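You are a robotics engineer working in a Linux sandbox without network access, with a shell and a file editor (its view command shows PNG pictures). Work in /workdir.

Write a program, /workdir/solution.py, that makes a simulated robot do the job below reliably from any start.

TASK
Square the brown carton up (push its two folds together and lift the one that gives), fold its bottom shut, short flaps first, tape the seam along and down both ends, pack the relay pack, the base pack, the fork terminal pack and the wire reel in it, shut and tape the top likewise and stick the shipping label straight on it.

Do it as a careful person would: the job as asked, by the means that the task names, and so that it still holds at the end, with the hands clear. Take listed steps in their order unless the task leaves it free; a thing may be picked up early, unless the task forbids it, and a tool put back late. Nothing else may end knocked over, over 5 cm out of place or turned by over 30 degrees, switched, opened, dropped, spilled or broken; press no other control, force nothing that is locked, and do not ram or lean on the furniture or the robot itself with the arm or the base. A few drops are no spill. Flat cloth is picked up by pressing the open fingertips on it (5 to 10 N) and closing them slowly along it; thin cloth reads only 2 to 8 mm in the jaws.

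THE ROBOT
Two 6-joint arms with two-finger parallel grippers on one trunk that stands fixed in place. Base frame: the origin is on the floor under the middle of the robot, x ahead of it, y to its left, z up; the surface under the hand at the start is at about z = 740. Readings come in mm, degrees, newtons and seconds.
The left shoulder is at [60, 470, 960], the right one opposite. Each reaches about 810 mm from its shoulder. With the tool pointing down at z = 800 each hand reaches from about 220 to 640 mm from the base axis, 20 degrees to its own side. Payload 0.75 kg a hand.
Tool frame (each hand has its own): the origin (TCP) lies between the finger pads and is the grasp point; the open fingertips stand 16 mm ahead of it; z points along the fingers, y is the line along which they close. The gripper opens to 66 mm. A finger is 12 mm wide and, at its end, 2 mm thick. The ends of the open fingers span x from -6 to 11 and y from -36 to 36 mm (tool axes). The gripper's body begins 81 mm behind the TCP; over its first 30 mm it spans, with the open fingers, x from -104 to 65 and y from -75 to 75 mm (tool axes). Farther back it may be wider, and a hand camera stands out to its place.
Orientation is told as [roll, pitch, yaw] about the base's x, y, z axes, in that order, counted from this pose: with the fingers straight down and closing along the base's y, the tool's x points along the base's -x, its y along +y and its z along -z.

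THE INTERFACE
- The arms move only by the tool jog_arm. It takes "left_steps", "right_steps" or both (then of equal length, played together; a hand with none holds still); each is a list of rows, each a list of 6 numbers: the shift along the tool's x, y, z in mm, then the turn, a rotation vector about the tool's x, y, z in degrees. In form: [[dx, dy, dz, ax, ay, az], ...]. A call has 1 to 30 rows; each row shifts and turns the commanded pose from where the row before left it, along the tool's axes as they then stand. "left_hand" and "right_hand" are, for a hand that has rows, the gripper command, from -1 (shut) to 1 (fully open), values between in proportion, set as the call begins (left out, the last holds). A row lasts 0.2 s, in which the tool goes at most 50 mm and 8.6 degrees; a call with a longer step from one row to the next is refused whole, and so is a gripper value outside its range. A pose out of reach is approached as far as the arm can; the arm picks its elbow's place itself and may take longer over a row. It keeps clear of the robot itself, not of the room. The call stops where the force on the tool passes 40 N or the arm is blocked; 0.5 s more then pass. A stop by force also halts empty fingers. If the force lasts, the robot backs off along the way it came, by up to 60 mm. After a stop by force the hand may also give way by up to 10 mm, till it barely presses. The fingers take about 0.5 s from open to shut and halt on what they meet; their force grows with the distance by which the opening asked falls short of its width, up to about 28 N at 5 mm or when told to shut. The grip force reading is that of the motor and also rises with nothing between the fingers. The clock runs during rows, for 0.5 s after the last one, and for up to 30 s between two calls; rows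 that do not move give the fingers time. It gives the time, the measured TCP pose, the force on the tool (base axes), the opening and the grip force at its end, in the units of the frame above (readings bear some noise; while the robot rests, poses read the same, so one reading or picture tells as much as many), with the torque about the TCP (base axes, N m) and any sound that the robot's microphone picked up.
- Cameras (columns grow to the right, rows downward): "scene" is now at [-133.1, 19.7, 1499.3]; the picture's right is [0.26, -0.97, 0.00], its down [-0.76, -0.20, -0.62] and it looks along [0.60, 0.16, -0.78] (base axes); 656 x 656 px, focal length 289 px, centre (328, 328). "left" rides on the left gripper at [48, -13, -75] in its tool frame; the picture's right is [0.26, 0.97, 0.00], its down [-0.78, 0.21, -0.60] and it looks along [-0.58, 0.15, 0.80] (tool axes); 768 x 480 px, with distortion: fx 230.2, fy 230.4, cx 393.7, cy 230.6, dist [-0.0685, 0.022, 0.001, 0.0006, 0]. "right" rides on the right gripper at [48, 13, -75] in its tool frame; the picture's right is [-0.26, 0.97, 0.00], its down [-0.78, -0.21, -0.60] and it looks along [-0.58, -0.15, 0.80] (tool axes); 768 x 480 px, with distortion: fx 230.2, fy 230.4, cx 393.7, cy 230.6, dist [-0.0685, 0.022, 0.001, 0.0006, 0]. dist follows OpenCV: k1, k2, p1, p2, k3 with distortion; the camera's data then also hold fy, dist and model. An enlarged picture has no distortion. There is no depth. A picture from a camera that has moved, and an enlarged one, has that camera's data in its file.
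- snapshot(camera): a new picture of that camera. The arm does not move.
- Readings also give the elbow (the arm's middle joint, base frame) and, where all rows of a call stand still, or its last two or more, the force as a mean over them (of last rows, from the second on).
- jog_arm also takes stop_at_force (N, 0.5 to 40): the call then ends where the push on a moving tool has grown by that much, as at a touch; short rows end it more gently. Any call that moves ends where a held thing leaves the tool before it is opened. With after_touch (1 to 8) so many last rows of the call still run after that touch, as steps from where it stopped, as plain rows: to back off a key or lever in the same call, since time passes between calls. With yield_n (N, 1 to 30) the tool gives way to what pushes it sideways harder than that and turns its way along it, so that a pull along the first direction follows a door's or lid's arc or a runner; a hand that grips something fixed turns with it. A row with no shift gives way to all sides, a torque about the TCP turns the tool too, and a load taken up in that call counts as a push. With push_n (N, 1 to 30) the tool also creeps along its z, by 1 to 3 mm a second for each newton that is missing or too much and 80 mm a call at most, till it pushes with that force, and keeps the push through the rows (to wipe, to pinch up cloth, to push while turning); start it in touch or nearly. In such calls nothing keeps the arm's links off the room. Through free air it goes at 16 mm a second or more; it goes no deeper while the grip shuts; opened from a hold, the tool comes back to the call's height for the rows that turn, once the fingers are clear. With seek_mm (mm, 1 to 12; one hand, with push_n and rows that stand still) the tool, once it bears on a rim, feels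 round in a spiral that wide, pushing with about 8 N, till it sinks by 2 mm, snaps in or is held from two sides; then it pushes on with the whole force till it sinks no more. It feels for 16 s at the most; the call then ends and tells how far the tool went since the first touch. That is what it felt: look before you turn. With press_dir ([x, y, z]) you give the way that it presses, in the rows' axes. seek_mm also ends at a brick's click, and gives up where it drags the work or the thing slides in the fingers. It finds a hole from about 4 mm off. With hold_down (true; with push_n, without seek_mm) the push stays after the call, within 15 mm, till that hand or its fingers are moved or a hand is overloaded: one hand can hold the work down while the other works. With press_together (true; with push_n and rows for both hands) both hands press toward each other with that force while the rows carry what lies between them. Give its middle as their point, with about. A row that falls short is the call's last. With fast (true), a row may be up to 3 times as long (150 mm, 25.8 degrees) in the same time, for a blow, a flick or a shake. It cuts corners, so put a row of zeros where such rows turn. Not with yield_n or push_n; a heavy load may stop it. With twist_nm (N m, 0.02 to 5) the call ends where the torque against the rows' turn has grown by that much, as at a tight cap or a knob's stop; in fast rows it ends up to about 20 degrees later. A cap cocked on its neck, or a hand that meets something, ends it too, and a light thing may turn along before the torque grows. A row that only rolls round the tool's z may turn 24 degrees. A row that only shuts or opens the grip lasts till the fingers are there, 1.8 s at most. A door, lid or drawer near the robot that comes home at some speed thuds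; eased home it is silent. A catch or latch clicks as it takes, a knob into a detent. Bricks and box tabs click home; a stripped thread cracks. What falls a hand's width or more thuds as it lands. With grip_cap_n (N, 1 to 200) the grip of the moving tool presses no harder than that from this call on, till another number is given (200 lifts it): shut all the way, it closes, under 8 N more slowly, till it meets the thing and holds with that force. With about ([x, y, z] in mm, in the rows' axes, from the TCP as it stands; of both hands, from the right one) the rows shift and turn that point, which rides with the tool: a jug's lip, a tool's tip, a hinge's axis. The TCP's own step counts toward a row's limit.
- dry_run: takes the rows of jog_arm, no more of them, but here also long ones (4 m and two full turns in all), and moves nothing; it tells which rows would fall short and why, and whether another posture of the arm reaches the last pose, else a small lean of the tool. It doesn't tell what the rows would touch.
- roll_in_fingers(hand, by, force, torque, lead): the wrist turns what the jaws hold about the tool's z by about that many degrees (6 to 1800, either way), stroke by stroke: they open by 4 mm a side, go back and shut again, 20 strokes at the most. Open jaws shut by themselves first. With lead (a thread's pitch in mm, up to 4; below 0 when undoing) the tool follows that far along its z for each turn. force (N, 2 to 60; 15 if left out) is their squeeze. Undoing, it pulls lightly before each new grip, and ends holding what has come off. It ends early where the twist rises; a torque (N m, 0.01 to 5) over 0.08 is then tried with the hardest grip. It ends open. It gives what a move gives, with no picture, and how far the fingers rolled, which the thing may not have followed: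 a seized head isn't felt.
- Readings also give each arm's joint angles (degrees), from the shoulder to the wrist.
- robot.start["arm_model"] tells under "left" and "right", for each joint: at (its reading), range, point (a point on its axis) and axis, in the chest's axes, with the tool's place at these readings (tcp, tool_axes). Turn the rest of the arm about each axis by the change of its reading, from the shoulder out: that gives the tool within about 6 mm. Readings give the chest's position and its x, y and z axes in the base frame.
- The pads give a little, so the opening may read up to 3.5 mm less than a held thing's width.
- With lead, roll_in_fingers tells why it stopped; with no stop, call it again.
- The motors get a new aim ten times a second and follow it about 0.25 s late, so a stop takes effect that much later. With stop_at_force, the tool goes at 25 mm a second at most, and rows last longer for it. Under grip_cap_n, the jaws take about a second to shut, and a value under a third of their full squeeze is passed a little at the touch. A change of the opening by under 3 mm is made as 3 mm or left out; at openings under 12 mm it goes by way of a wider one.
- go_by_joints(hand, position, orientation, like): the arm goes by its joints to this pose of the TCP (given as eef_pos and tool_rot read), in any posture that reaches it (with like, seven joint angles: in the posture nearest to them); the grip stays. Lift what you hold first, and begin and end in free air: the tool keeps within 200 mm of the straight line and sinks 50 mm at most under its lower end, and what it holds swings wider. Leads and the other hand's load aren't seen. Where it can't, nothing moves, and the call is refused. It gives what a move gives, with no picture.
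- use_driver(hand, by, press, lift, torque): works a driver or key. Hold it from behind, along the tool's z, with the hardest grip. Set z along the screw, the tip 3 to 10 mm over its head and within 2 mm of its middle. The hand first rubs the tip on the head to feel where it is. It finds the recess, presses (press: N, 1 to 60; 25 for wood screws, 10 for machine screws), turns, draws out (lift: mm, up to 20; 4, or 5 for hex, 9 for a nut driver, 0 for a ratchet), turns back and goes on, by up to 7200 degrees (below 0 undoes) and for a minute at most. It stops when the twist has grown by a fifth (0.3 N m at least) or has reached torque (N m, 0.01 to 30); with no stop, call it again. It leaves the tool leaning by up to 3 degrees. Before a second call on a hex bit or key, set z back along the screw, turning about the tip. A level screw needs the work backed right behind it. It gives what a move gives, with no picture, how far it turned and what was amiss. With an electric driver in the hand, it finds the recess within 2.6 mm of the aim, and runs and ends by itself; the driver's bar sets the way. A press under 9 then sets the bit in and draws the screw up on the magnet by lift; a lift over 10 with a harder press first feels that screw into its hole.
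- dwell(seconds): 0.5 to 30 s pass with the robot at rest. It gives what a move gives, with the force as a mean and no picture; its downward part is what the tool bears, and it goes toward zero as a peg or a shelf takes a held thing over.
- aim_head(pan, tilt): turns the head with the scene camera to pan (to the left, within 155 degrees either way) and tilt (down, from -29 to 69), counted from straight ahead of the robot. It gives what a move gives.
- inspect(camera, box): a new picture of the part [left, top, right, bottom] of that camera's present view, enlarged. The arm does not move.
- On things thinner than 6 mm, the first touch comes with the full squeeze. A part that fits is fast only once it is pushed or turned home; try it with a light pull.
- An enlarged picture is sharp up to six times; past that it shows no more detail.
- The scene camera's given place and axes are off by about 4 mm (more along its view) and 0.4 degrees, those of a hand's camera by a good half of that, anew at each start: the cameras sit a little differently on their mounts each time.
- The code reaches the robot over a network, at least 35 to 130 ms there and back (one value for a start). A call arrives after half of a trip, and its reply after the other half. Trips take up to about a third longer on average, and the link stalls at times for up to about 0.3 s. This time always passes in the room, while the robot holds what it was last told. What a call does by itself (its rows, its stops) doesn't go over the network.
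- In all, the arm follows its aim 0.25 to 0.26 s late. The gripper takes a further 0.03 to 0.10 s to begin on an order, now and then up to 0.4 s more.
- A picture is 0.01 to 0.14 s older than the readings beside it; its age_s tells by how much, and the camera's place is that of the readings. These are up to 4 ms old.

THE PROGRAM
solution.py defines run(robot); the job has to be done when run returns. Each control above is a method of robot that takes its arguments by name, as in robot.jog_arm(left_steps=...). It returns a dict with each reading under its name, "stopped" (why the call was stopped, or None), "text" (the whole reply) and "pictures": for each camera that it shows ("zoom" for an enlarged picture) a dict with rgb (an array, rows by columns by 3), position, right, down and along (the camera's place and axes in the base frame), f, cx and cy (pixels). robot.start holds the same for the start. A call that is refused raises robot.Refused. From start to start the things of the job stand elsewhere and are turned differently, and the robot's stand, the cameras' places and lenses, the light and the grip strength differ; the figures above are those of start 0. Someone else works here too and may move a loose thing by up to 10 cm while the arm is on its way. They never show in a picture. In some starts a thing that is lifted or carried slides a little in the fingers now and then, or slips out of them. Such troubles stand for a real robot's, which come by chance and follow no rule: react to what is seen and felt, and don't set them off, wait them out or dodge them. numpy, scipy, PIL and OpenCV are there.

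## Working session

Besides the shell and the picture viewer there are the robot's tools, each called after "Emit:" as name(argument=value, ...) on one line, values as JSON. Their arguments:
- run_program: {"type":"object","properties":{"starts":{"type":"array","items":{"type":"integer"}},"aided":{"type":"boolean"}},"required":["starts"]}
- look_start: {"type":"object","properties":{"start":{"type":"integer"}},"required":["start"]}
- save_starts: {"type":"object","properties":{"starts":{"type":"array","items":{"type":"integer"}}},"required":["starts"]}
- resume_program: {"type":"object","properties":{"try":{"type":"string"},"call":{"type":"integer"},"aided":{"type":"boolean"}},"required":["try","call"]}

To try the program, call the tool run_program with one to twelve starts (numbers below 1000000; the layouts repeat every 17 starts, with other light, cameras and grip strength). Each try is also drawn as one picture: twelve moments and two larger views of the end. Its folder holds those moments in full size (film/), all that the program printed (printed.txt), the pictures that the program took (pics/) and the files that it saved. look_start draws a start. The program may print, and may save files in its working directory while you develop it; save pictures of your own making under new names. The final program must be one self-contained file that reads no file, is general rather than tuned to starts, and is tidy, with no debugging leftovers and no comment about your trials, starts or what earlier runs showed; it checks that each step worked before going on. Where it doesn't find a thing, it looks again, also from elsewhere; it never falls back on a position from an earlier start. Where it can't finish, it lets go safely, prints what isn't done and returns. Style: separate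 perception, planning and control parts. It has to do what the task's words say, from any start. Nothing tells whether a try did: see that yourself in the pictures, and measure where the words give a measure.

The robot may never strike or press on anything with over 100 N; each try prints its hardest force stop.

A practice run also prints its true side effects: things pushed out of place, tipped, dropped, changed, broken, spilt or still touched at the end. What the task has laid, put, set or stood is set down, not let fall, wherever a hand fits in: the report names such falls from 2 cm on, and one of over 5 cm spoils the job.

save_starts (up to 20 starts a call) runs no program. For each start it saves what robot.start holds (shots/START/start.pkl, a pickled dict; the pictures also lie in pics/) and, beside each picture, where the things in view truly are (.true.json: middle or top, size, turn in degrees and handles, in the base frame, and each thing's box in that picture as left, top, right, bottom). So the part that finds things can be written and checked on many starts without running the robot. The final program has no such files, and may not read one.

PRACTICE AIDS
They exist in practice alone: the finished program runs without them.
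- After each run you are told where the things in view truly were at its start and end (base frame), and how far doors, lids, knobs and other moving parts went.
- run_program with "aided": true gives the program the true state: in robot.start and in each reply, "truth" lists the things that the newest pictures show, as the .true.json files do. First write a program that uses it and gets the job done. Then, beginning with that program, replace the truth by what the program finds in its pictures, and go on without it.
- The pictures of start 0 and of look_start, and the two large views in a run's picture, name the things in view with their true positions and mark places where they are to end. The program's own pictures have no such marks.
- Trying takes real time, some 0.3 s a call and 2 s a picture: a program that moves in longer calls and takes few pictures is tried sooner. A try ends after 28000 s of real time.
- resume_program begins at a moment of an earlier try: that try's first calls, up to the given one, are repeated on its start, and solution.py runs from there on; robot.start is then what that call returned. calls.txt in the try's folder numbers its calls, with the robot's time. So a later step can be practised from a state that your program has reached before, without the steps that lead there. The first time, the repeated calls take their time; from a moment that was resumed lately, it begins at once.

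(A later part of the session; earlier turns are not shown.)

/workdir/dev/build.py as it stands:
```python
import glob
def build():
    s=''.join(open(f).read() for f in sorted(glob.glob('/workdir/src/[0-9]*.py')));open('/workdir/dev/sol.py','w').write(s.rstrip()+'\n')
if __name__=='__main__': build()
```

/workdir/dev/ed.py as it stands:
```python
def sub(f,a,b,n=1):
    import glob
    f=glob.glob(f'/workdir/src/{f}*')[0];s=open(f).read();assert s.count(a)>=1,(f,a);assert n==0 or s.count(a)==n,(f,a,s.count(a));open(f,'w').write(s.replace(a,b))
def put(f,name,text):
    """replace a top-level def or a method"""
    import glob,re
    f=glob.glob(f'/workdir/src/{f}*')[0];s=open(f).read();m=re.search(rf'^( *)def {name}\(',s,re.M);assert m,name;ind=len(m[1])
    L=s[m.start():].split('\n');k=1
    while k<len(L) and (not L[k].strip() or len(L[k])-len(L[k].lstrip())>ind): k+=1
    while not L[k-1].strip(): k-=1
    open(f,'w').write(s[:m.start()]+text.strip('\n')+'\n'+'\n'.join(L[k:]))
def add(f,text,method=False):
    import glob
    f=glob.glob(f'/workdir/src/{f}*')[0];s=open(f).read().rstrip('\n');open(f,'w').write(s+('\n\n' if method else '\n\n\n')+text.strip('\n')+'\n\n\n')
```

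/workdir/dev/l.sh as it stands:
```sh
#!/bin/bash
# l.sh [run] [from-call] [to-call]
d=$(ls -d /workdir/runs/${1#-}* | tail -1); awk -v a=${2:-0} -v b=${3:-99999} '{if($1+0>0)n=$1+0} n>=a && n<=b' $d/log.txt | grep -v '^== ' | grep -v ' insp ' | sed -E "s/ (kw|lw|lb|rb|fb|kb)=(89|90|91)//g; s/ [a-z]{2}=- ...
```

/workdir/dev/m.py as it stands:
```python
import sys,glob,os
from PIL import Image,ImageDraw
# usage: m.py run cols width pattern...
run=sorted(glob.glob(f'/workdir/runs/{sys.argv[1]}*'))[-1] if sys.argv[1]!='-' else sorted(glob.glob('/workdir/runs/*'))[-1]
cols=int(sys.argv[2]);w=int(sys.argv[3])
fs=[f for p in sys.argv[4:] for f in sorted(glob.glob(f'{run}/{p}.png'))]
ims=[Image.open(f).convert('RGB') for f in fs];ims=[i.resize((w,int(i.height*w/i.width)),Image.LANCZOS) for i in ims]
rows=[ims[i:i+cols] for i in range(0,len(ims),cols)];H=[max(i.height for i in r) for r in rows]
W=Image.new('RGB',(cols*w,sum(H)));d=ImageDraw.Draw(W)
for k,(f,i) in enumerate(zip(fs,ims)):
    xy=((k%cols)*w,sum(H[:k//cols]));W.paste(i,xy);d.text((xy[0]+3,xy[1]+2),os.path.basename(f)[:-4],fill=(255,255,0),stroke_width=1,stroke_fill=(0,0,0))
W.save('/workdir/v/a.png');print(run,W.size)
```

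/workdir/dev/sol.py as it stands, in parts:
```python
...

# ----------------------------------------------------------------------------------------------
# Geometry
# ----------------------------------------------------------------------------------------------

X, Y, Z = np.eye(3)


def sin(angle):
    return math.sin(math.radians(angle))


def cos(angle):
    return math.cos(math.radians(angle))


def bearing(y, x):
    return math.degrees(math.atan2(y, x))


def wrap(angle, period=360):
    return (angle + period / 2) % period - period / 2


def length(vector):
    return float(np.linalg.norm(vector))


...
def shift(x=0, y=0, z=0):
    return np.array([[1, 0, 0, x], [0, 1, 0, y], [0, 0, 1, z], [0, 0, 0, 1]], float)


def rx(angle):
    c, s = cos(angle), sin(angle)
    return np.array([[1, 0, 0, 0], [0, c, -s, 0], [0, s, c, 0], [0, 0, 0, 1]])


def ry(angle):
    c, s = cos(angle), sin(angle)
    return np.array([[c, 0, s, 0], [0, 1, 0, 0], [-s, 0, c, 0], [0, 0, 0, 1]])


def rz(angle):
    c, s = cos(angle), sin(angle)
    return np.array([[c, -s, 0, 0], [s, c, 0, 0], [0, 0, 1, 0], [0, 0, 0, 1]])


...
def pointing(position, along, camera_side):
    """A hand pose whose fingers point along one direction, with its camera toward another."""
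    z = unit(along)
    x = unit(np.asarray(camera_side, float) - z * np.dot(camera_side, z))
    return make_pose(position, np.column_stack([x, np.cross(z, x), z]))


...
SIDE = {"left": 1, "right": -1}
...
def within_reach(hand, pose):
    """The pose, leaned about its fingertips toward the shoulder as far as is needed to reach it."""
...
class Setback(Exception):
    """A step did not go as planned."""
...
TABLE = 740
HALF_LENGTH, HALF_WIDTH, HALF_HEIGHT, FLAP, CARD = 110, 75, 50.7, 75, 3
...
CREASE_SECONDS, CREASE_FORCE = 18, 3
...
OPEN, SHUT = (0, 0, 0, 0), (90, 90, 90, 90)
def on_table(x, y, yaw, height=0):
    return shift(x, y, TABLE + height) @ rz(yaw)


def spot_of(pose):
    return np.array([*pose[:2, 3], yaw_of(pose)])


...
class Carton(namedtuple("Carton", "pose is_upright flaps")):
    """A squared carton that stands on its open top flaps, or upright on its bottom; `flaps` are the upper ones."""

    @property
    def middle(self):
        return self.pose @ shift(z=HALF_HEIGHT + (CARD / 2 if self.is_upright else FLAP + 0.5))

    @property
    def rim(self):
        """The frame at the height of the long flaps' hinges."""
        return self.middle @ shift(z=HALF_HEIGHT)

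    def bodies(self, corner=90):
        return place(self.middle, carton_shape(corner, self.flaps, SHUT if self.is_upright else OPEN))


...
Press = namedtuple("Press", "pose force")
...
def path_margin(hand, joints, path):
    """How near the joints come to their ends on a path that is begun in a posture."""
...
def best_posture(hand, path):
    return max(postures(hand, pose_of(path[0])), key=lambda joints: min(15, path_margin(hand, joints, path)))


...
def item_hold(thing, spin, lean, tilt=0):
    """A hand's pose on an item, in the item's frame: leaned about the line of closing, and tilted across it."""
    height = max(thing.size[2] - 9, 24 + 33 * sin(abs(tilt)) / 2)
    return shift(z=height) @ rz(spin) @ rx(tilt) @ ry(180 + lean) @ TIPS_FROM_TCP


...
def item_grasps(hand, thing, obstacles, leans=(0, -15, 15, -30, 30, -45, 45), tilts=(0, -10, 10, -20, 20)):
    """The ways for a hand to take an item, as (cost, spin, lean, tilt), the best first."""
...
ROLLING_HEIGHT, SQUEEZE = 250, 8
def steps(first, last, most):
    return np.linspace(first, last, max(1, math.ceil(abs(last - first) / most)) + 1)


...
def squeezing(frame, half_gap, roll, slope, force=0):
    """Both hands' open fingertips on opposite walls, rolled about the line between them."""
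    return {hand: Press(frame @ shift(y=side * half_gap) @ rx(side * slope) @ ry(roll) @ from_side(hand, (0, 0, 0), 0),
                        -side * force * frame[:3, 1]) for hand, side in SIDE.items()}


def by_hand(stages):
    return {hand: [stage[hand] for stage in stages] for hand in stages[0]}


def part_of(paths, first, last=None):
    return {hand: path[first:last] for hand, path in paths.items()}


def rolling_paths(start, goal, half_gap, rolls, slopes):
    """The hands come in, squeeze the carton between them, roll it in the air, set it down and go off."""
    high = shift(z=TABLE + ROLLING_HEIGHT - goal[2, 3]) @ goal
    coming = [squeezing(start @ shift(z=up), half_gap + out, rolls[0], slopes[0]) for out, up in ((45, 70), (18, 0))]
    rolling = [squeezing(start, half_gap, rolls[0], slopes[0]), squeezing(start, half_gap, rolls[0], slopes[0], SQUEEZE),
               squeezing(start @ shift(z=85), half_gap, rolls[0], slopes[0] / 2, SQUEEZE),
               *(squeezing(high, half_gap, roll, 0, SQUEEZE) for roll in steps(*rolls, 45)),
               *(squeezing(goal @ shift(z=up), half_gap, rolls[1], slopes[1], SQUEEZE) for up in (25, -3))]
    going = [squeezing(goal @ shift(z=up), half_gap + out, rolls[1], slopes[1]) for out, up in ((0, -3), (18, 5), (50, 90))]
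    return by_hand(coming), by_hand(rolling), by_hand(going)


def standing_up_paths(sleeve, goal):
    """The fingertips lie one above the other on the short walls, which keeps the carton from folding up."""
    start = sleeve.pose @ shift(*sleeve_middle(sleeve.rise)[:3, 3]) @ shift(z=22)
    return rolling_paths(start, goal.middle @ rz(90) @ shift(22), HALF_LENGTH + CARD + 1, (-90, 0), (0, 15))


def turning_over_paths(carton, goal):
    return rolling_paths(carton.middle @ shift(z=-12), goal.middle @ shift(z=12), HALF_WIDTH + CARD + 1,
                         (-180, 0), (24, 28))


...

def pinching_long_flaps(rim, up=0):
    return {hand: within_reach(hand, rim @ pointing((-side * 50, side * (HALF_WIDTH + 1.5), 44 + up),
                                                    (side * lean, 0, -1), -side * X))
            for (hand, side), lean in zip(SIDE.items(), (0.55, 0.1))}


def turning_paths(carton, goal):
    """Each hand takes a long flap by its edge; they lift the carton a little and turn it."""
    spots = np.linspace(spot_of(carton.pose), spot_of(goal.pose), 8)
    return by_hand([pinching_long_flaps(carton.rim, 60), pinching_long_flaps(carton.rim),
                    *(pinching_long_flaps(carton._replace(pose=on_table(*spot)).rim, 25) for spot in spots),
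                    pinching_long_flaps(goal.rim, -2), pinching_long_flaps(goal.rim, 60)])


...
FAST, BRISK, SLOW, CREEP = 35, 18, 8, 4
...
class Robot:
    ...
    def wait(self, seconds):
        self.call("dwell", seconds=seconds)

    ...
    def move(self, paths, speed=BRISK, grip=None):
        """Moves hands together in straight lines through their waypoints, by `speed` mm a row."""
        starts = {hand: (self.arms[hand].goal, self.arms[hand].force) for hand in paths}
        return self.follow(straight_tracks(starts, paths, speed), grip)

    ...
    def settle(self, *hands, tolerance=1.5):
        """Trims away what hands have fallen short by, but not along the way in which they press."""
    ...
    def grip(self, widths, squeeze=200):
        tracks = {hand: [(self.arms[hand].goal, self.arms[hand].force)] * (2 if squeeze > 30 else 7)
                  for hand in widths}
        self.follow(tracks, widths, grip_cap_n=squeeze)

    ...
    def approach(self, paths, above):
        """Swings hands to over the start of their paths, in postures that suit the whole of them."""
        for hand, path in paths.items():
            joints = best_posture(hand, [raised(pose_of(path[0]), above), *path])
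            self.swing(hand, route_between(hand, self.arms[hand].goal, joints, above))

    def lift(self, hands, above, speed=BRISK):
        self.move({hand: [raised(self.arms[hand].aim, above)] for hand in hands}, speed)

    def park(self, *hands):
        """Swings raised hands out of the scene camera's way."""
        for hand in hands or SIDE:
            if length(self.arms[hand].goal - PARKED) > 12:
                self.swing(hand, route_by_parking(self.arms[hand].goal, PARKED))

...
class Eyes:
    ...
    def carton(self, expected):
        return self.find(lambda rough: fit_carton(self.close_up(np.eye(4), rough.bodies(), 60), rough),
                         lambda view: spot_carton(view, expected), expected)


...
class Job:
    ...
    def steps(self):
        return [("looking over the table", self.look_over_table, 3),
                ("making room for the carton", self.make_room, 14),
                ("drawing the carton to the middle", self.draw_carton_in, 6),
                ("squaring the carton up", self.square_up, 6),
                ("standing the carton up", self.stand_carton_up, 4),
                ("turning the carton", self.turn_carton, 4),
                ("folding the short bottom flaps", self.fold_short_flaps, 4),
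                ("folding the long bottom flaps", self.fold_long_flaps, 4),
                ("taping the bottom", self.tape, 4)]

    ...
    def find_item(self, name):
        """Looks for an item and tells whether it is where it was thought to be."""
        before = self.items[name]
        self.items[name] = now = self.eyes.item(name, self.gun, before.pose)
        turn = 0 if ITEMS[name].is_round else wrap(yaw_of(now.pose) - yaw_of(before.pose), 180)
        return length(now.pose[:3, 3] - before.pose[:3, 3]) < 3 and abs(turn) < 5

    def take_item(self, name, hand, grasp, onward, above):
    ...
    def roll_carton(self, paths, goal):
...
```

View /workdir/v/a.png

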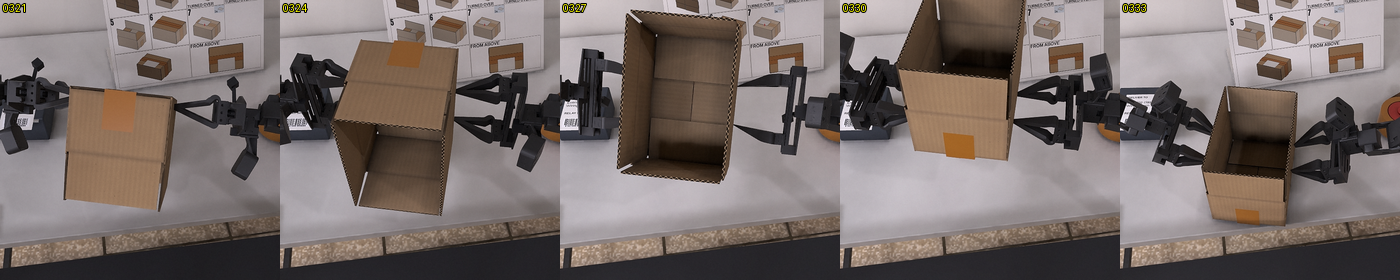

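```bash
cd /workdir
cat > /tmp/e.py <<'E'
import sys;sys.path.insert(0,'dev')
from ed import *
put('44','rolling_paths','''
def rolling_paths(start, goal, half_gap, rolls, slope):
    """The hands come in, squeeze the carton between them, roll it in the air, set it down and go off."""
    high = shift(z=TABLE + ROLLING_HEIGHT - goal[2, 3]) @ goal

    def stage(frame, up, roll, slope, out=0, force=0):
        return squeezing(frame @ shift(z=up), half_gap + out, roll, slope, force)

    coming = [stage(start, 90, rolls[0], slope, 25), stage(start, 0, rolls[0], slope, 14)]
    carrying = [(start, 0, rolls[0], slope), (start, 85, rolls[0], 0), *((high, 0, roll, 0) for roll in steps(*rolls, 45)),
                (goal, 25, rolls[1], 10), (goal, -3, rolls[1], 12)]
    rolling = [stage(*carrying[0]), *(stage(*place, force=SQUEEZE) for place in carrying)]
    going = [stage(goal, up, rolls[1], 12 + up / 8, out) for out, up in ((0, -3), (16, 3), (35, 90))]
    return by_hand(coming), by_hand(rolling), by_hand(going)
''')
sub('44','(-90, 0), (0, 15))','(-90, 0), 0)')
put('44','turning_over_paths','''
def turning_over_paths(carton, goal):
    return rolling_paths(carton.middle @ shift(z=-24), goal.middle @ shift(z=24), HALF_WIDTH + CARD + 1, (-180, 0), 11)
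''')
put('44','pinching_long_flaps','''
def pinching_long_flaps(carton, up=0, back=0):
    return {hand: within_reach(hand, carton.rim @ shift(0, side * (HALF_WIDTH + CARD / 2), up) @ rx(side * angle)
                               @ pointing((-side * 50, 0, 44 + back), (side * lean, 0, -1), -side * X))
            for (hand, side), angle, lean in zip(SIDE.items(), carton.long_flaps, (0.55, 0.1))}
''')
put('44','turning_paths','''
def carrying_paths(carton, goal):
    """Each hand takes a long flap by its edge; they carry the carton to its goal, and bend the flaps as it asks."""
    spots = np.linspace(spot_of(carton.pose), spot_of(goal.pose), 8)
    is_there = length(spots[-1] - spots[0]) < 1
    carrying = [pinching_long_flaps(carton._replace(pose=on_table(*spot)), 22) for spot in spots if not is_there]
    bending = [pinching_long_flaps(goal.with_long_flaps(*angles), -2)
               for angles in np.linspace(carton.long_flaps, goal.long_flaps, 6)]
    return by_hand([pinching_long_flaps(carton, back=55), pinching_long_flaps(carton), *carrying, *bending,
                    pinching_long_flaps(goal, back=55)])
''')
sub('20','''    def bodies(self''','''    @property
    def long_flaps(self):
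        return self.flaps[1::2]

    def with_long_flaps(self, left, right):
        return self._replace(flaps=(self.flaps[0], left, self.flaps[2], right))

    def bodies(self''')
put('60','turn_carton','''
    def carry_by_flaps(self, goal, hold_seconds=0):
        robot = self.robot
        paths = carrying_paths(self.carton, goal)
        above = self.carton.rim[2, 3] + 100
        robot.lift(SIDE, above)
        robot.approach(paths, above)
        robot.move(part_of(paths, 0, 1), grip=dict.fromkeys(SIDE, 55))
        robot.move(part_of(paths, 1, 2), 12)
        robot.grip(dict.fromkeys(SIDE, 0), 15)
        robot.move(part_of(paths, 2, -1), 10)
        if hold_seconds:
            robot.wait(hold_seconds)
        robot.grip(dict.fromkeys(SIDE, 55))
        robot.move(part_of(paths, -1))
        robot.lift(SIDE, above)
        robot.park()

    def turn_carton(self):
        goal = self.carton._replace(pose=on_table(375, -40, -15))
        self.carry_by_flaps(goal)
        self.carton = self.eyes.carton(goal)
        return True

    def turn_over(self):
        goal = Carton(on_table(375, 0, 0), True, OPEN)
        self.roll_carton(turning_over_paths(self.carton, goal), goal)
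        self.robot.lift(SIDE, TABLE + 210)
        self.carton = self.eyes.carton(goal)
        return True

    def spread_flaps(self):
        self.carry_by_flaps(self.carton.with_long_flaps(-70, -70), CREASE_SECONDS)
        self.carton = self.eyes.carton(self.carton.with_long_flaps(-40, -40))
        return True

    def pack(self):
        robot = self.robot
        for name in PACKING:
            self.find_item(name)
            others = [thing for other, thing in self.items.items() if other != name]
            grasp, path = plan_packing(name, self.items[name], self.carton, others + self.fixed)
            self.take_item(name, "left", grasp, path, TABLE + 120)
            robot.move({"left": path[:-2]})
            robot.settle("left")
            robot.move({"left": path[-2:]}, SLOW)
            robot.grip({"left": self.items[name].size[1] + 8})
            robot.move({"left": path[-2:0:-1]}, 12)
            robot.move({"left": path[:1]}, FAST)
            del self.items[name]
            self.carton = self.eyes.carton(self.carton)
        robot.park()
        return True

    def raise_flaps(self):
        goal = self.carton._replace(pose=on_table(375, -40, -18))
        self.carry_by_flaps(goal.with_long_flaps(15, 15), CREASE_SECONDS)
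        self.carton = self.eyes.carton(goal.with_long_flaps(-5, -5))
        return True
''')
sub('60','''self.tape, 4)]''','''self.tape, 4),
                ("turning the carton over", self.turn_over, 4),
                ("spreading the top flaps", self.spread_flaps, 4),
                ("packing", self.pack, 12),
                ("raising the top flaps", self.raise_flaps, 4),
                ("folding the short top flaps", self.fold_short_flaps, 4),
                ("folding the long top flaps", self.fold_long_flaps, 4),
                ("taping the top", self.tape, 4)]''')
sub('42','thing.size[2] - 9,','thing.size[2] - 6,')
open('/workdir/src/47_packing.py','w').write('''# ----------------------------------------------------------------------------------------------
# Planning: packing
# ----------------------------------------------------------------------------------------------

# Two layers in the middle leave room at the ends for the short flaps to be creased.
Berth = namedtuple("Berth", "position tilt lean")
PACKING = {"relay pack": Berth((33, -6, 5), -5, -8), "base pack": Berth((-35, -6, 5), 5, -8),
           "fork terminal pack": Berth((0, 26, 42), 0, 0), "wire reel": Berth((0, -36, 42), 0, -12)}


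def plan_packing(name, thing, carton, obstacles):
    """The left hand's grasp on an item, and its way from there into the carton."""
    berth = PACKING[name]
    goal = carton.pose @ shift(*berth.position) @ ry(berth.tilt) @ rz(-90)
    over = carton.pose @ shift(berth.position[0] / 2, berth.position[1]) @ rz(-90)
    hold = item_hold(thing, 0, berth.lean)
    for _, spin, lean, _ in item_grasps("left", thing, obstacles, [berth.lean], [0]):
        grasp = thing.pose @ item_hold(thing, spin, lean)
        path = [shift(z=205) @ grasp, shift(z=205) @ over @ hold, shift(z=52) @ goal @ hold, shift(z=8) @ goal @ hold,
                Press(goal @ hold, -2 * Z)]
        if path_margin("left", best_posture("left", [grasp, *path]), [grasp, *path]) > 8:
            return grasp, path
    raise Setback(f"the {name} cannot be taken where it lies")


''')
E
python3 /tmp/e.py; python3 dev/build.py; cat > solution.py <<'E'
import sys; sys.path.insert(0,'/workdir/dev'); import h
def run(robot): h.go(robot, until=12, setbacks=0, resume=('082',305))
E
```

```text
(no output)
```

Emit:
resume_program(try="082_start10", call=305, aided=true)

```text
start 10: the program ran to its end; ended at 683 s after 4 calls; force stops 0; side effects: none; picture: runs/084_start10/film.png
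truly, at the start (base frame, mm): brown carton middle [475.0, -16.0, 742.0], turned -96.0 degrees; relay pack middle [403.0, 147.0, 759.0], turned -83.0 degrees; brown carton inside top [430.0, -11.0, 818.0], turned -96.0 degrees; base pack middle [348.0, 294.0, 757.0], turned -166.0 degrees; fork terminal pack middle [436.0, 254.0, 755.0], turned -13.0 degrees; wire reel middle [490.0, 353.0, 758.0], turned 61.0 degrees; shipping label middle [575.0, 216.0, 815.0], turned -96.0 degrees; brown carton front bottom flap middle [386.0, -6.0, 742.0], turned to 0.0 degrees (shut 90.0, open 0.0); brown carton left bottom flap middle [394.0, 28.0, 748.0], turned to 0.0 degrees (shut 90.0, open 0.0); brown carton back bottom flap middle [371.0, -156.0, 751.0], turned to 0.0 degrees (shut 90.0, open 0.0); brown carton left wall middle [479.0, 19.0, 748.0], turned to 2.0 degrees (shut 90.0, open 0.0); brown carton back wall middle [459.0, -165.0, 751.0], turned to 178.0 degrees (shut 90.0, open 0.0); label feeder middle [601.0, 214.0, 777.0], turned -96.0 degrees; brown carton left top flap middle [563.0, 10.0, 748.0], turned to 0.0 degrees (shut 90.0, open 0.0); brown carton front top flap middle [563.0, -25.0, 742.0], turned to 0.0 degrees (shut 90.0, open 0.0); brown carton back top flap middle [547.0, -174.0, 751.0], turned to 0.0 degrees (shut 90.0, open 0.0)
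truly, at the end (base frame, mm): brown carton middle [373.0, -111.0, 866.0], turned -15.0 degrees; relay pack middle [403.0, 382.0, 759.0], turned -90.0 degrees; brown carton inside top [392.0, -37.0, 911.0], turned -15.0 degrees; base pack middle [321.0, 319.0, 757.0], turned -90.0 degrees; fork terminal pack middle [313.0, 413.0, 755.0], turned -90.0 degrees; wire reel middle [490.0, 353.0, 758.0], turned 61.0 degrees; shipping label middle [575.0, 216.0, 815.0], turned -96.0 degrees; brown carton back bottom flap middle [402.0, 0.0, 917.0], turned to 89.5 degrees (shut 90.0, open 0.0); brown carton front bottom flap middle [383.0, -74.0, 917.0], turned to 90.3 degrees (shut 90.0, open 0.0); brown carton back wall middle [412.0, 37.0, 866.0], turned to 90.2 degrees (shut 90.0, open 0.0); brown carton left bottom flap middle [321.0, -18.0, 913.0], turned to 90.0 degrees (shut 90.0, open 0.0); brown carton left wall middle [284.0, -8.0, 866.0], turned to 89.8 degrees (shut 90.0, open 0.0); brown carton back top flap middle [412.0, 37.0, 778.0], turned to 1.2 degrees (shut 90.0, open 0.0); brown carton front top flap middle [373.0, -111.0, 778.0], turned to 1.0 degrees (shut 90.0, open 0.0); brown carton left top flap middle [284.0, -8.0, 782.0], turned to 0.2 degrees (shut 90.0, open 0.0); brown carton right top flap middle [501.0, -66.0, 782.0], turned to -0.0 degrees (shut 90.0, open 0.0)
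truly, parts that move: brown carton front bottom flap turns from 90 (shut) to 0 (open) degrees: 0 at the start, 0 to 90.3 on the way, 90.3 at the end; brown carton left bottom flap turns from 90 (shut) to 0 (open) degrees: 0 at the start, 0 to 90 on the way, 90 at the end; brown carton back bottom flap turns from 90 (shut) to 0 (open) degrees: 0 at the start, 0 to 89.5 on the way, 89.5 at the end; brown carton left wall turns from 90 (shut) to 0 (open) degrees: 2 at the start, 2 to 89.8 on the way, 89.8 at the end; brown carton back wall turns from 90 (shut) to 0 (open) degrees: 178 at the start, 90.2 to 178 on the way, 90.2 at the end; brown carton left top flap turns from 90 (shut) to 0 (open) degrees: 0 at the start, 0 to 0.2 on the way, 0.2 at the end; brown carton front top flap turns from 90 (shut) to 0 (open) degrees: 0 at the start, 0 to 1 on the way, 1 at the end; brown carton back top flap turns from 90 (shut) to 0 (open) degrees: 0 at the start, 0 to 1.2 on the way, 1.2 at the end
setback 309 a joint of the right arm would reach its end turn_over:1716 roll_carton:1662 move:1355
GAVE UP turning the carton over 
9:305, end 309 6s
```

```bash
cd /workdir; dev/l.sh - | cut -c1-150; python3 dev/m.py - 5 280 'v/*' 2>&1 | tail -1
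```

```text
SETBACK a joint of the right arm would reach its end
ValueError: cannot write empty image
```

```bash
cd /workdir; ls; wc -l src/*; cat solution.py
```

```text
dev
pics
runs
shots
solution.py
src
start0
v
  220 src/10_geometry.py
  104 src/20_models.py
  207 src/30_perception.py
  140 src/35_finding.py
  136 src/40_planning.py
  138 src/42_room.py
  158 src/44_carton.py
   50 src/46_tape.py
   25 src/47_packing.py
  261 src/50_control.py
   45 src/55_eyes.py
  357 src/60_job.py
   12 src/90_run.py
 1853 total
import sys; sys.path.insert(0,'/workdir/dev'); import h
def run(robot): h.go(robot, until=12, setbacks=0, resume=('082',305))
```

```bash
cd /workdir; cat src/10_geometry.py src/20_models.py
```

```text
"""Squares up a flat carton, shuts and tapes its bottom, packs it, shuts and tapes its top and labels it.

Lengths are in mm, angles in degrees, forces in N. Poses are 4 x 4 matrices in the base frame;
the pose of a hand is that of the point between its fingertips, with the tool's axes.
"""
import contextlib
import functools
import itertools
import math
import re
from collections import namedtuple

import cv2
import numpy as np
from scipy.spatial.transform import Rotation

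# ----------------------------------------------------------------------------------------------
# Geometry
# ----------------------------------------------------------------------------------------------

X, Y, Z = np.eye(3)


def sin(angle):
    return math.sin(math.radians(angle))


def cos(angle):
    return math.cos(math.radians(angle))


def bearing(y, x):
    return math.degrees(math.atan2(y, x))


def wrap(angle, period=360):
    return (angle + period / 2) % period - period / 2


def length(vector):
    return float(np.linalg.norm(vector))


def unit(vector):
    return np.asarray(vector, float) / length(vector)


def shift(x=0, y=0, z=0):
    return np.array([[1, 0, 0, x], [0, 1, 0, y], [0, 0, 1, z], [0, 0, 0, 1]], float)


def rx(angle):
    c, s = cos(angle), sin(angle)
    return np.array([[1, 0, 0, 0], [0, c, -s, 0], [0, s, c, 0], [0, 0, 0, 1]])


def ry(angle):
    c, s = cos(angle), sin(angle)
    return np.array([[c, 0, s, 0], [0, 1, 0, 0], [-s, 0, c, 0], [0, 0, 0, 1]])


def rz(angle):
    c, s = cos(angle), sin(angle)
    return np.array([[c, -s, 0, 0], [s, c, 0, 0], [0, 0, 1, 0], [0, 0, 0, 1]])


def make_pose(position, axes):
    pose = shift(*position)
    pose[:3, :3] = axes
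    return pose


def from_step(step):
    """The pose that a shift and a rotation vector stand for."""
    return make_pose(step[:3], cv2.Rodrigues(np.radians(np.asarray(step[3:], float)))[0])


def step_between(start, end):
    """The shift and rotation vector, in the axes of one pose, that lead to another."""
    change = inverse(start) @ end
    return np.r_[change[:3, 3], Rotation.from_matrix(change[:3, :3]).as_rotvec(degrees=True)]


def inverse(pose):
    return make_pose(-pose[:3, :3].T @ pose[:3, 3], pose[:3, :3].T)


def blend(start, end, share):
    return start @ from_step(step_between(start, end) * share)


def place(pose, points):
    return np.asarray(points, float) @ pose[:3, :3].T + pose[:3, 3]


def yaw_of(pose):
    return bearing(pose[1, 0], pose[0, 0])


def pointing(position, along, camera_side):
    """A hand pose whose fingers point along one direction, with its camera toward another."""
    z = unit(along)
    x = unit(np.asarray(camera_side, float) - z * np.dot(camera_side, z))
    return make_pose(position, np.column_stack([x, np.cross(z, x), z]))


def block(xs, ys, zs):
    return np.array(list(itertools.product(xs, ys, zs)), float)


def drum(x, y, radius, zs, sides=24):
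    turns = np.arange(sides) * 360 / sides
    return np.array([(x + radius * cos(a), y + radius * sin(a), z) for z in zs for a in turns])


def shape_of(*bodies):
    """Stacks convex bodies, each given by its corners, into one array."""
    most = max(len(body) for body in bodies)
    return np.array([np.resize(body, (most, 3)) for body in bodies])


# ----------------------------------------------------------------------------------------------
# Arm kinematics
# ----------------------------------------------------------------------------------------------

SIDE = {"left": 1, "right": -1}
SHOULDER = {hand: np.array([60.0, 470 * side, 960]) for hand, side in SIDE.items()}
JOINT_SIGN = {"left": np.array([-1, 1, 1, -1, 1, -1]), "right": np.ones(6)}
JOINT_LOW = np.array([-175, -104, 2, -175, -105, -175])
JOINT_HIGH = np.array([175, 70, 178, 175, 126, 175])
ELBOW_OFFSET, UPPER_ARM, FOREARM, HAND_LENGTH = 59.55, 300, 300, 215.8
TIPS_FROM_TCP = shift(z=16)
REACH = 588
LINK_WEIGHT = 7.8


def other_hand(hand):
    return "right" if hand == "left" else "left"


def joint_frames(hand, joints):
    q = joints * JOINT_SIGN[hand]
    links = [shift(*SHOULDER[hand]) @ rz(q[0]), ry(q[1]), shift(ELBOW_OFFSET, 0, UPPER_ARM) @ ry(q[2]),
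             shift(z=FOREARM) @ rz(q[3]), ry(q[4]), shift(z=HAND_LENGTH) @ rz(q[5])]
    return list(itertools.accumulate(links, np.matmul))


def hand_pose(hand, joints):
    return joint_frames(hand, joints)[-1]


def joint_axes(hand, frames):
    return np.array([frame[:3, axis] for frame, axis in zip(frames, (2, 1, 1, 2, 1, 2))]) * JOINT_SIGN[hand][:, None]


def lever_arms(hand, joints, point):
    """For each joint, the motion of a point of the hand in m per radian."""
    frames = joint_frames(hand, joints)
    point = place(frames[-1], point)
    return np.cross(joint_axes(hand, frames), [point - frame[:3, 3] for frame in frames]) / 1000


def weight_torques(hand, joints):
    """The torque in N m that the arm's own weight puts on each joint."""
    frames = joint_frames(hand, joints)
    centres = np.array([place(frames[link], (0, 0, along)) for link, along in ((1, 210), (2, 180), (5, -126))])
    levers = [(centres[first:] - frame[:3, 3]).sum(0) for frame, first in zip(frames, (0, 0, 1, 2, 2, 2))]
    return -LINK_WEIGHT * np.cross(joint_axes(hand, frames), levers)[:, 2] / 1000


def wrist_from_shoulder(hand, pose):
    return pose[:3, 3] - HAND_LENGTH * pose[:3, 2] - SHOULDER[hand]


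def spare_reach(hand, pose):
    return REACH - length(wrist_from_shoulder(hand, pose))


def within_reach(hand, pose):
    """The pose, leaned about its fingertips toward the shoulder as far as is needed to reach it."""
    if spare_reach(hand, pose) >= 0:
        return pose
    tips = pose[:3, 3] - SHOULDER[hand]
    allowed = (tips @ tips + HAND_LENGTH ** 2 - REACH ** 2) / (2 * HAND_LENGTH * length(tips))
    if allowed > 1:
        raise Setback(f"a place is beyond the reach of the {hand} hand")
    local = pose[:3, :3].T @ unit(tips)
    lean = math.degrees(math.acos(local[2]) - math.acos(allowed))
    return pose @ from_step(np.r_[0, 0, 0, unit(np.cross(Z, local)) * lean])


def postures(hand, pose):
    """The two sets of joint angles that reach a pose, with the wrist bent either way."""
    pose = within_reach(hand, pose)
    wrist = wrist_from_shoulder(hand, pose)
    upper, kink = math.hypot(ELBOW_OFFSET, UPPER_ARM), bearing(ELBOW_OFFSET, UPPER_ARM)
    bend = math.degrees(math.acos((wrist @ wrist - upper ** 2 - FOREARM ** 2) / (2 * upper * FOREARM)))
    waist = bearing(wrist[1], wrist[0])
    shoulder = (bearing(length(wrist[:2]), wrist[2]) - kink
                - bearing(FOREARM * sin(bend), upper + FOREARM * cos(bend)))
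    rest = (rz(waist) @ ry(shoulder + bend + kink)).T @ pose
    pitch = math.degrees(math.acos(min(1, max(-1, rest[2, 2]))))
    return [JOINT_SIGN[hand] * (waist, shoulder, bend + kink, bearing(s * rest[1, 2], s * rest[0, 2]),
                                s * pitch, bearing(s * rest[2, 1], -s * rest[2, 0])) for s in (1, -1)]


def nearest_posture(hand, pose, joints):
    changes = [wrap(posture - joints) for posture in postures(hand, pose)]
    return joints + min(changes, key=length)


def joint_margin(joints):
    """How far the joints are from their ends; a degree of the shoulder counts threefold, as it moves the hand most."""
    return np.min(np.minimum(joints - JOINT_LOW, JOINT_HIGH - joints) * (1, 3, 1, 1, 1, 1))


class Setback(Exception):
    """A step did not go as planned."""


# ----------------------------------------------------------------------------------------------
# What the things look like
# ----------------------------------------------------------------------------------------------

TABLE = 740
HALF_LENGTH, HALF_WIDTH, HALF_HEIGHT, FLAP, CARD = 110, 75, 50.7, 75, 3
SHORT_HINGE_DROP = 3.5
CREASE_SECONDS, CREASE_FORCE = 18, 3
WALL_OVERBEND = 137
OPEN, SHUT = (0, 0, 0, 0), (90, 90, 90, 90)


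def on_table(x, y, yaw, height=0):
    return shift(x, y, TABLE + height) @ rz(yaw)


def spot_of(pose):
    return np.array([*pose[:2, 3], yaw_of(pose)])


def carton_shape(corner=90, upper=OPEN, lower=OPEN):
    """Walls and flaps about the carton's middle. Flap angles, inward, are for the +x, +y, -x and -y sides."""
    across = HALF_WIDTH * np.array([cos(corner), sin(corner), 0])
    bodies = []
    for index in range(4):
        is_long = index % 2
        half = HALF_LENGTH if is_long else HALF_WIDTH
        wall = rz(180 * (index // 2)) @ (shift(*across) @ rz(90) if is_long
                                         else shift(HALF_LENGTH) @ rz(corner - 90)) @ shift(CARD / 2)
        faces = (-CARD / 2, CARD / 2)
        hinge = HALF_HEIGHT - (0 if is_long else SHORT_HINGE_DROP)
        flap = block(faces, (2.3 - half, half - 2.3), (0, FLAP + 0.5))
        bodies.append(place(wall, block(faces, (-half - 1, half + 1), (-hinge, hinge))))
        bodies.append(place(wall @ shift(z=hinge) @ ry(-upper[index]), flap))
        bodies.append(place(wall @ rx(180) @ shift(z=hinge) @ ry(-lower[index]), flap))
    return np.array(bodies)


class Carton(namedtuple("Carton", "pose is_upright flaps")):
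    """A squared carton that stands on its open top flaps, or upright on its bottom; `flaps` are the upper ones."""

    @property
    def middle(self):
        return self.pose @ shift(z=HALF_HEIGHT + (CARD / 2 if self.is_upright else FLAP + 0.5))

    @property
    def rim(self):
        """The frame at the height of the long flaps' hinges."""
        return self.middle @ shift(z=HALF_HEIGHT)

    @property
    def long_flaps(self):
        return self.flaps[1::2]

    def with_long_flaps(self, left, right):
        return self._replace(flaps=(self.flaps[0], left, self.flaps[2], right))

    def bodies(self, corner=90):
        return place(self.middle, carton_shape(corner, self.flaps, SHUT if self.is_upright else OPEN))


def sleeve_middle(rise):
    """The middle of a lying carton, from the middle of its lowest wall; its z points to the bottom flaps."""
    return make_pose((0, -HALF_WIDTH * cos(rise), CARD + HALF_WIDTH * sin(rise)), np.column_stack([-Y, Z, -X]))


def sleeve_shape(rise):
    """The carton lying on a long wall, with its short walls risen from the flat by an angle."""
    return place(sleeve_middle(rise), carton_shape(rise))


MAY_HIDE_CARD = ("dark", "blue", "green", "red")
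FLAT_RISE = 2
FLAT_CARTON = sleeve_shape(FLAT_RISE)

Item = namedtuple("Item", "colour size is_round")
ITEMS = {"relay pack": Item("blue", (90, 50, 38), False),
         "base pack": Item("green", (82, 52, 34), False),
         "fork terminal pack": Item("red", (66, 46, 30), False),
         "wire reel": Item("yellow", (56, 56, 36), True)}


def box_shape(long, wide, high):
    return shape_of(block((-long / 2, long / 2), (-wide / 2, wide / 2), (0, high)))


REEL_DISC = shape_of(drum(0, 0, 19.2, (36,)))
LABEL_LENGTH, LABEL_WIDTH, FEEDER_HEIGHT = 114, 76, 75
LABEL = box_shape(LABEL_LENGTH, LABEL_WIDTH, 0.2)
FED_LABEL = LABEL + FEEDER_HEIGHT * Z
FEEDER = box_shape(118, 120, FEEDER_HEIGHT) + 26 * X

GUN_HEIGHT = 29
GUN_HANDLE = np.vstack([block((-154.5, -26), (-23, -8), (-13, 13)), block((-151, -29), (-26.5, -4.5), (-13, 13)),
                        block((-151, -29), (-23, -8), (-17, 17))])
GUN = shape_of(GUN_HANDLE, drum(34, 10.5, 52.2, (-25, 25), 32))
ROLLER, ROLLER_RADIUS = np.array([141.5, -50.5, 0]), 12
GUN_WITH_TAPE = shape_of(*GUN, np.vstack([drum(*ROLLER[:2], ROLLER_RADIUS, (-24, 24), 12), block((75,), (35,), (-24, 24))]))

HAND_BODY = np.vstack([block((-6, 11), (-36, 36), (0,)), block((-25, 25), (-75, 75), (-97, -127)),
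                       block((-104,), (-22, 22), (-106, -151)), block((65,), (-20, 20), (-97,)),
                       block((-35, 35), (-35, 35), (-250,))])
```

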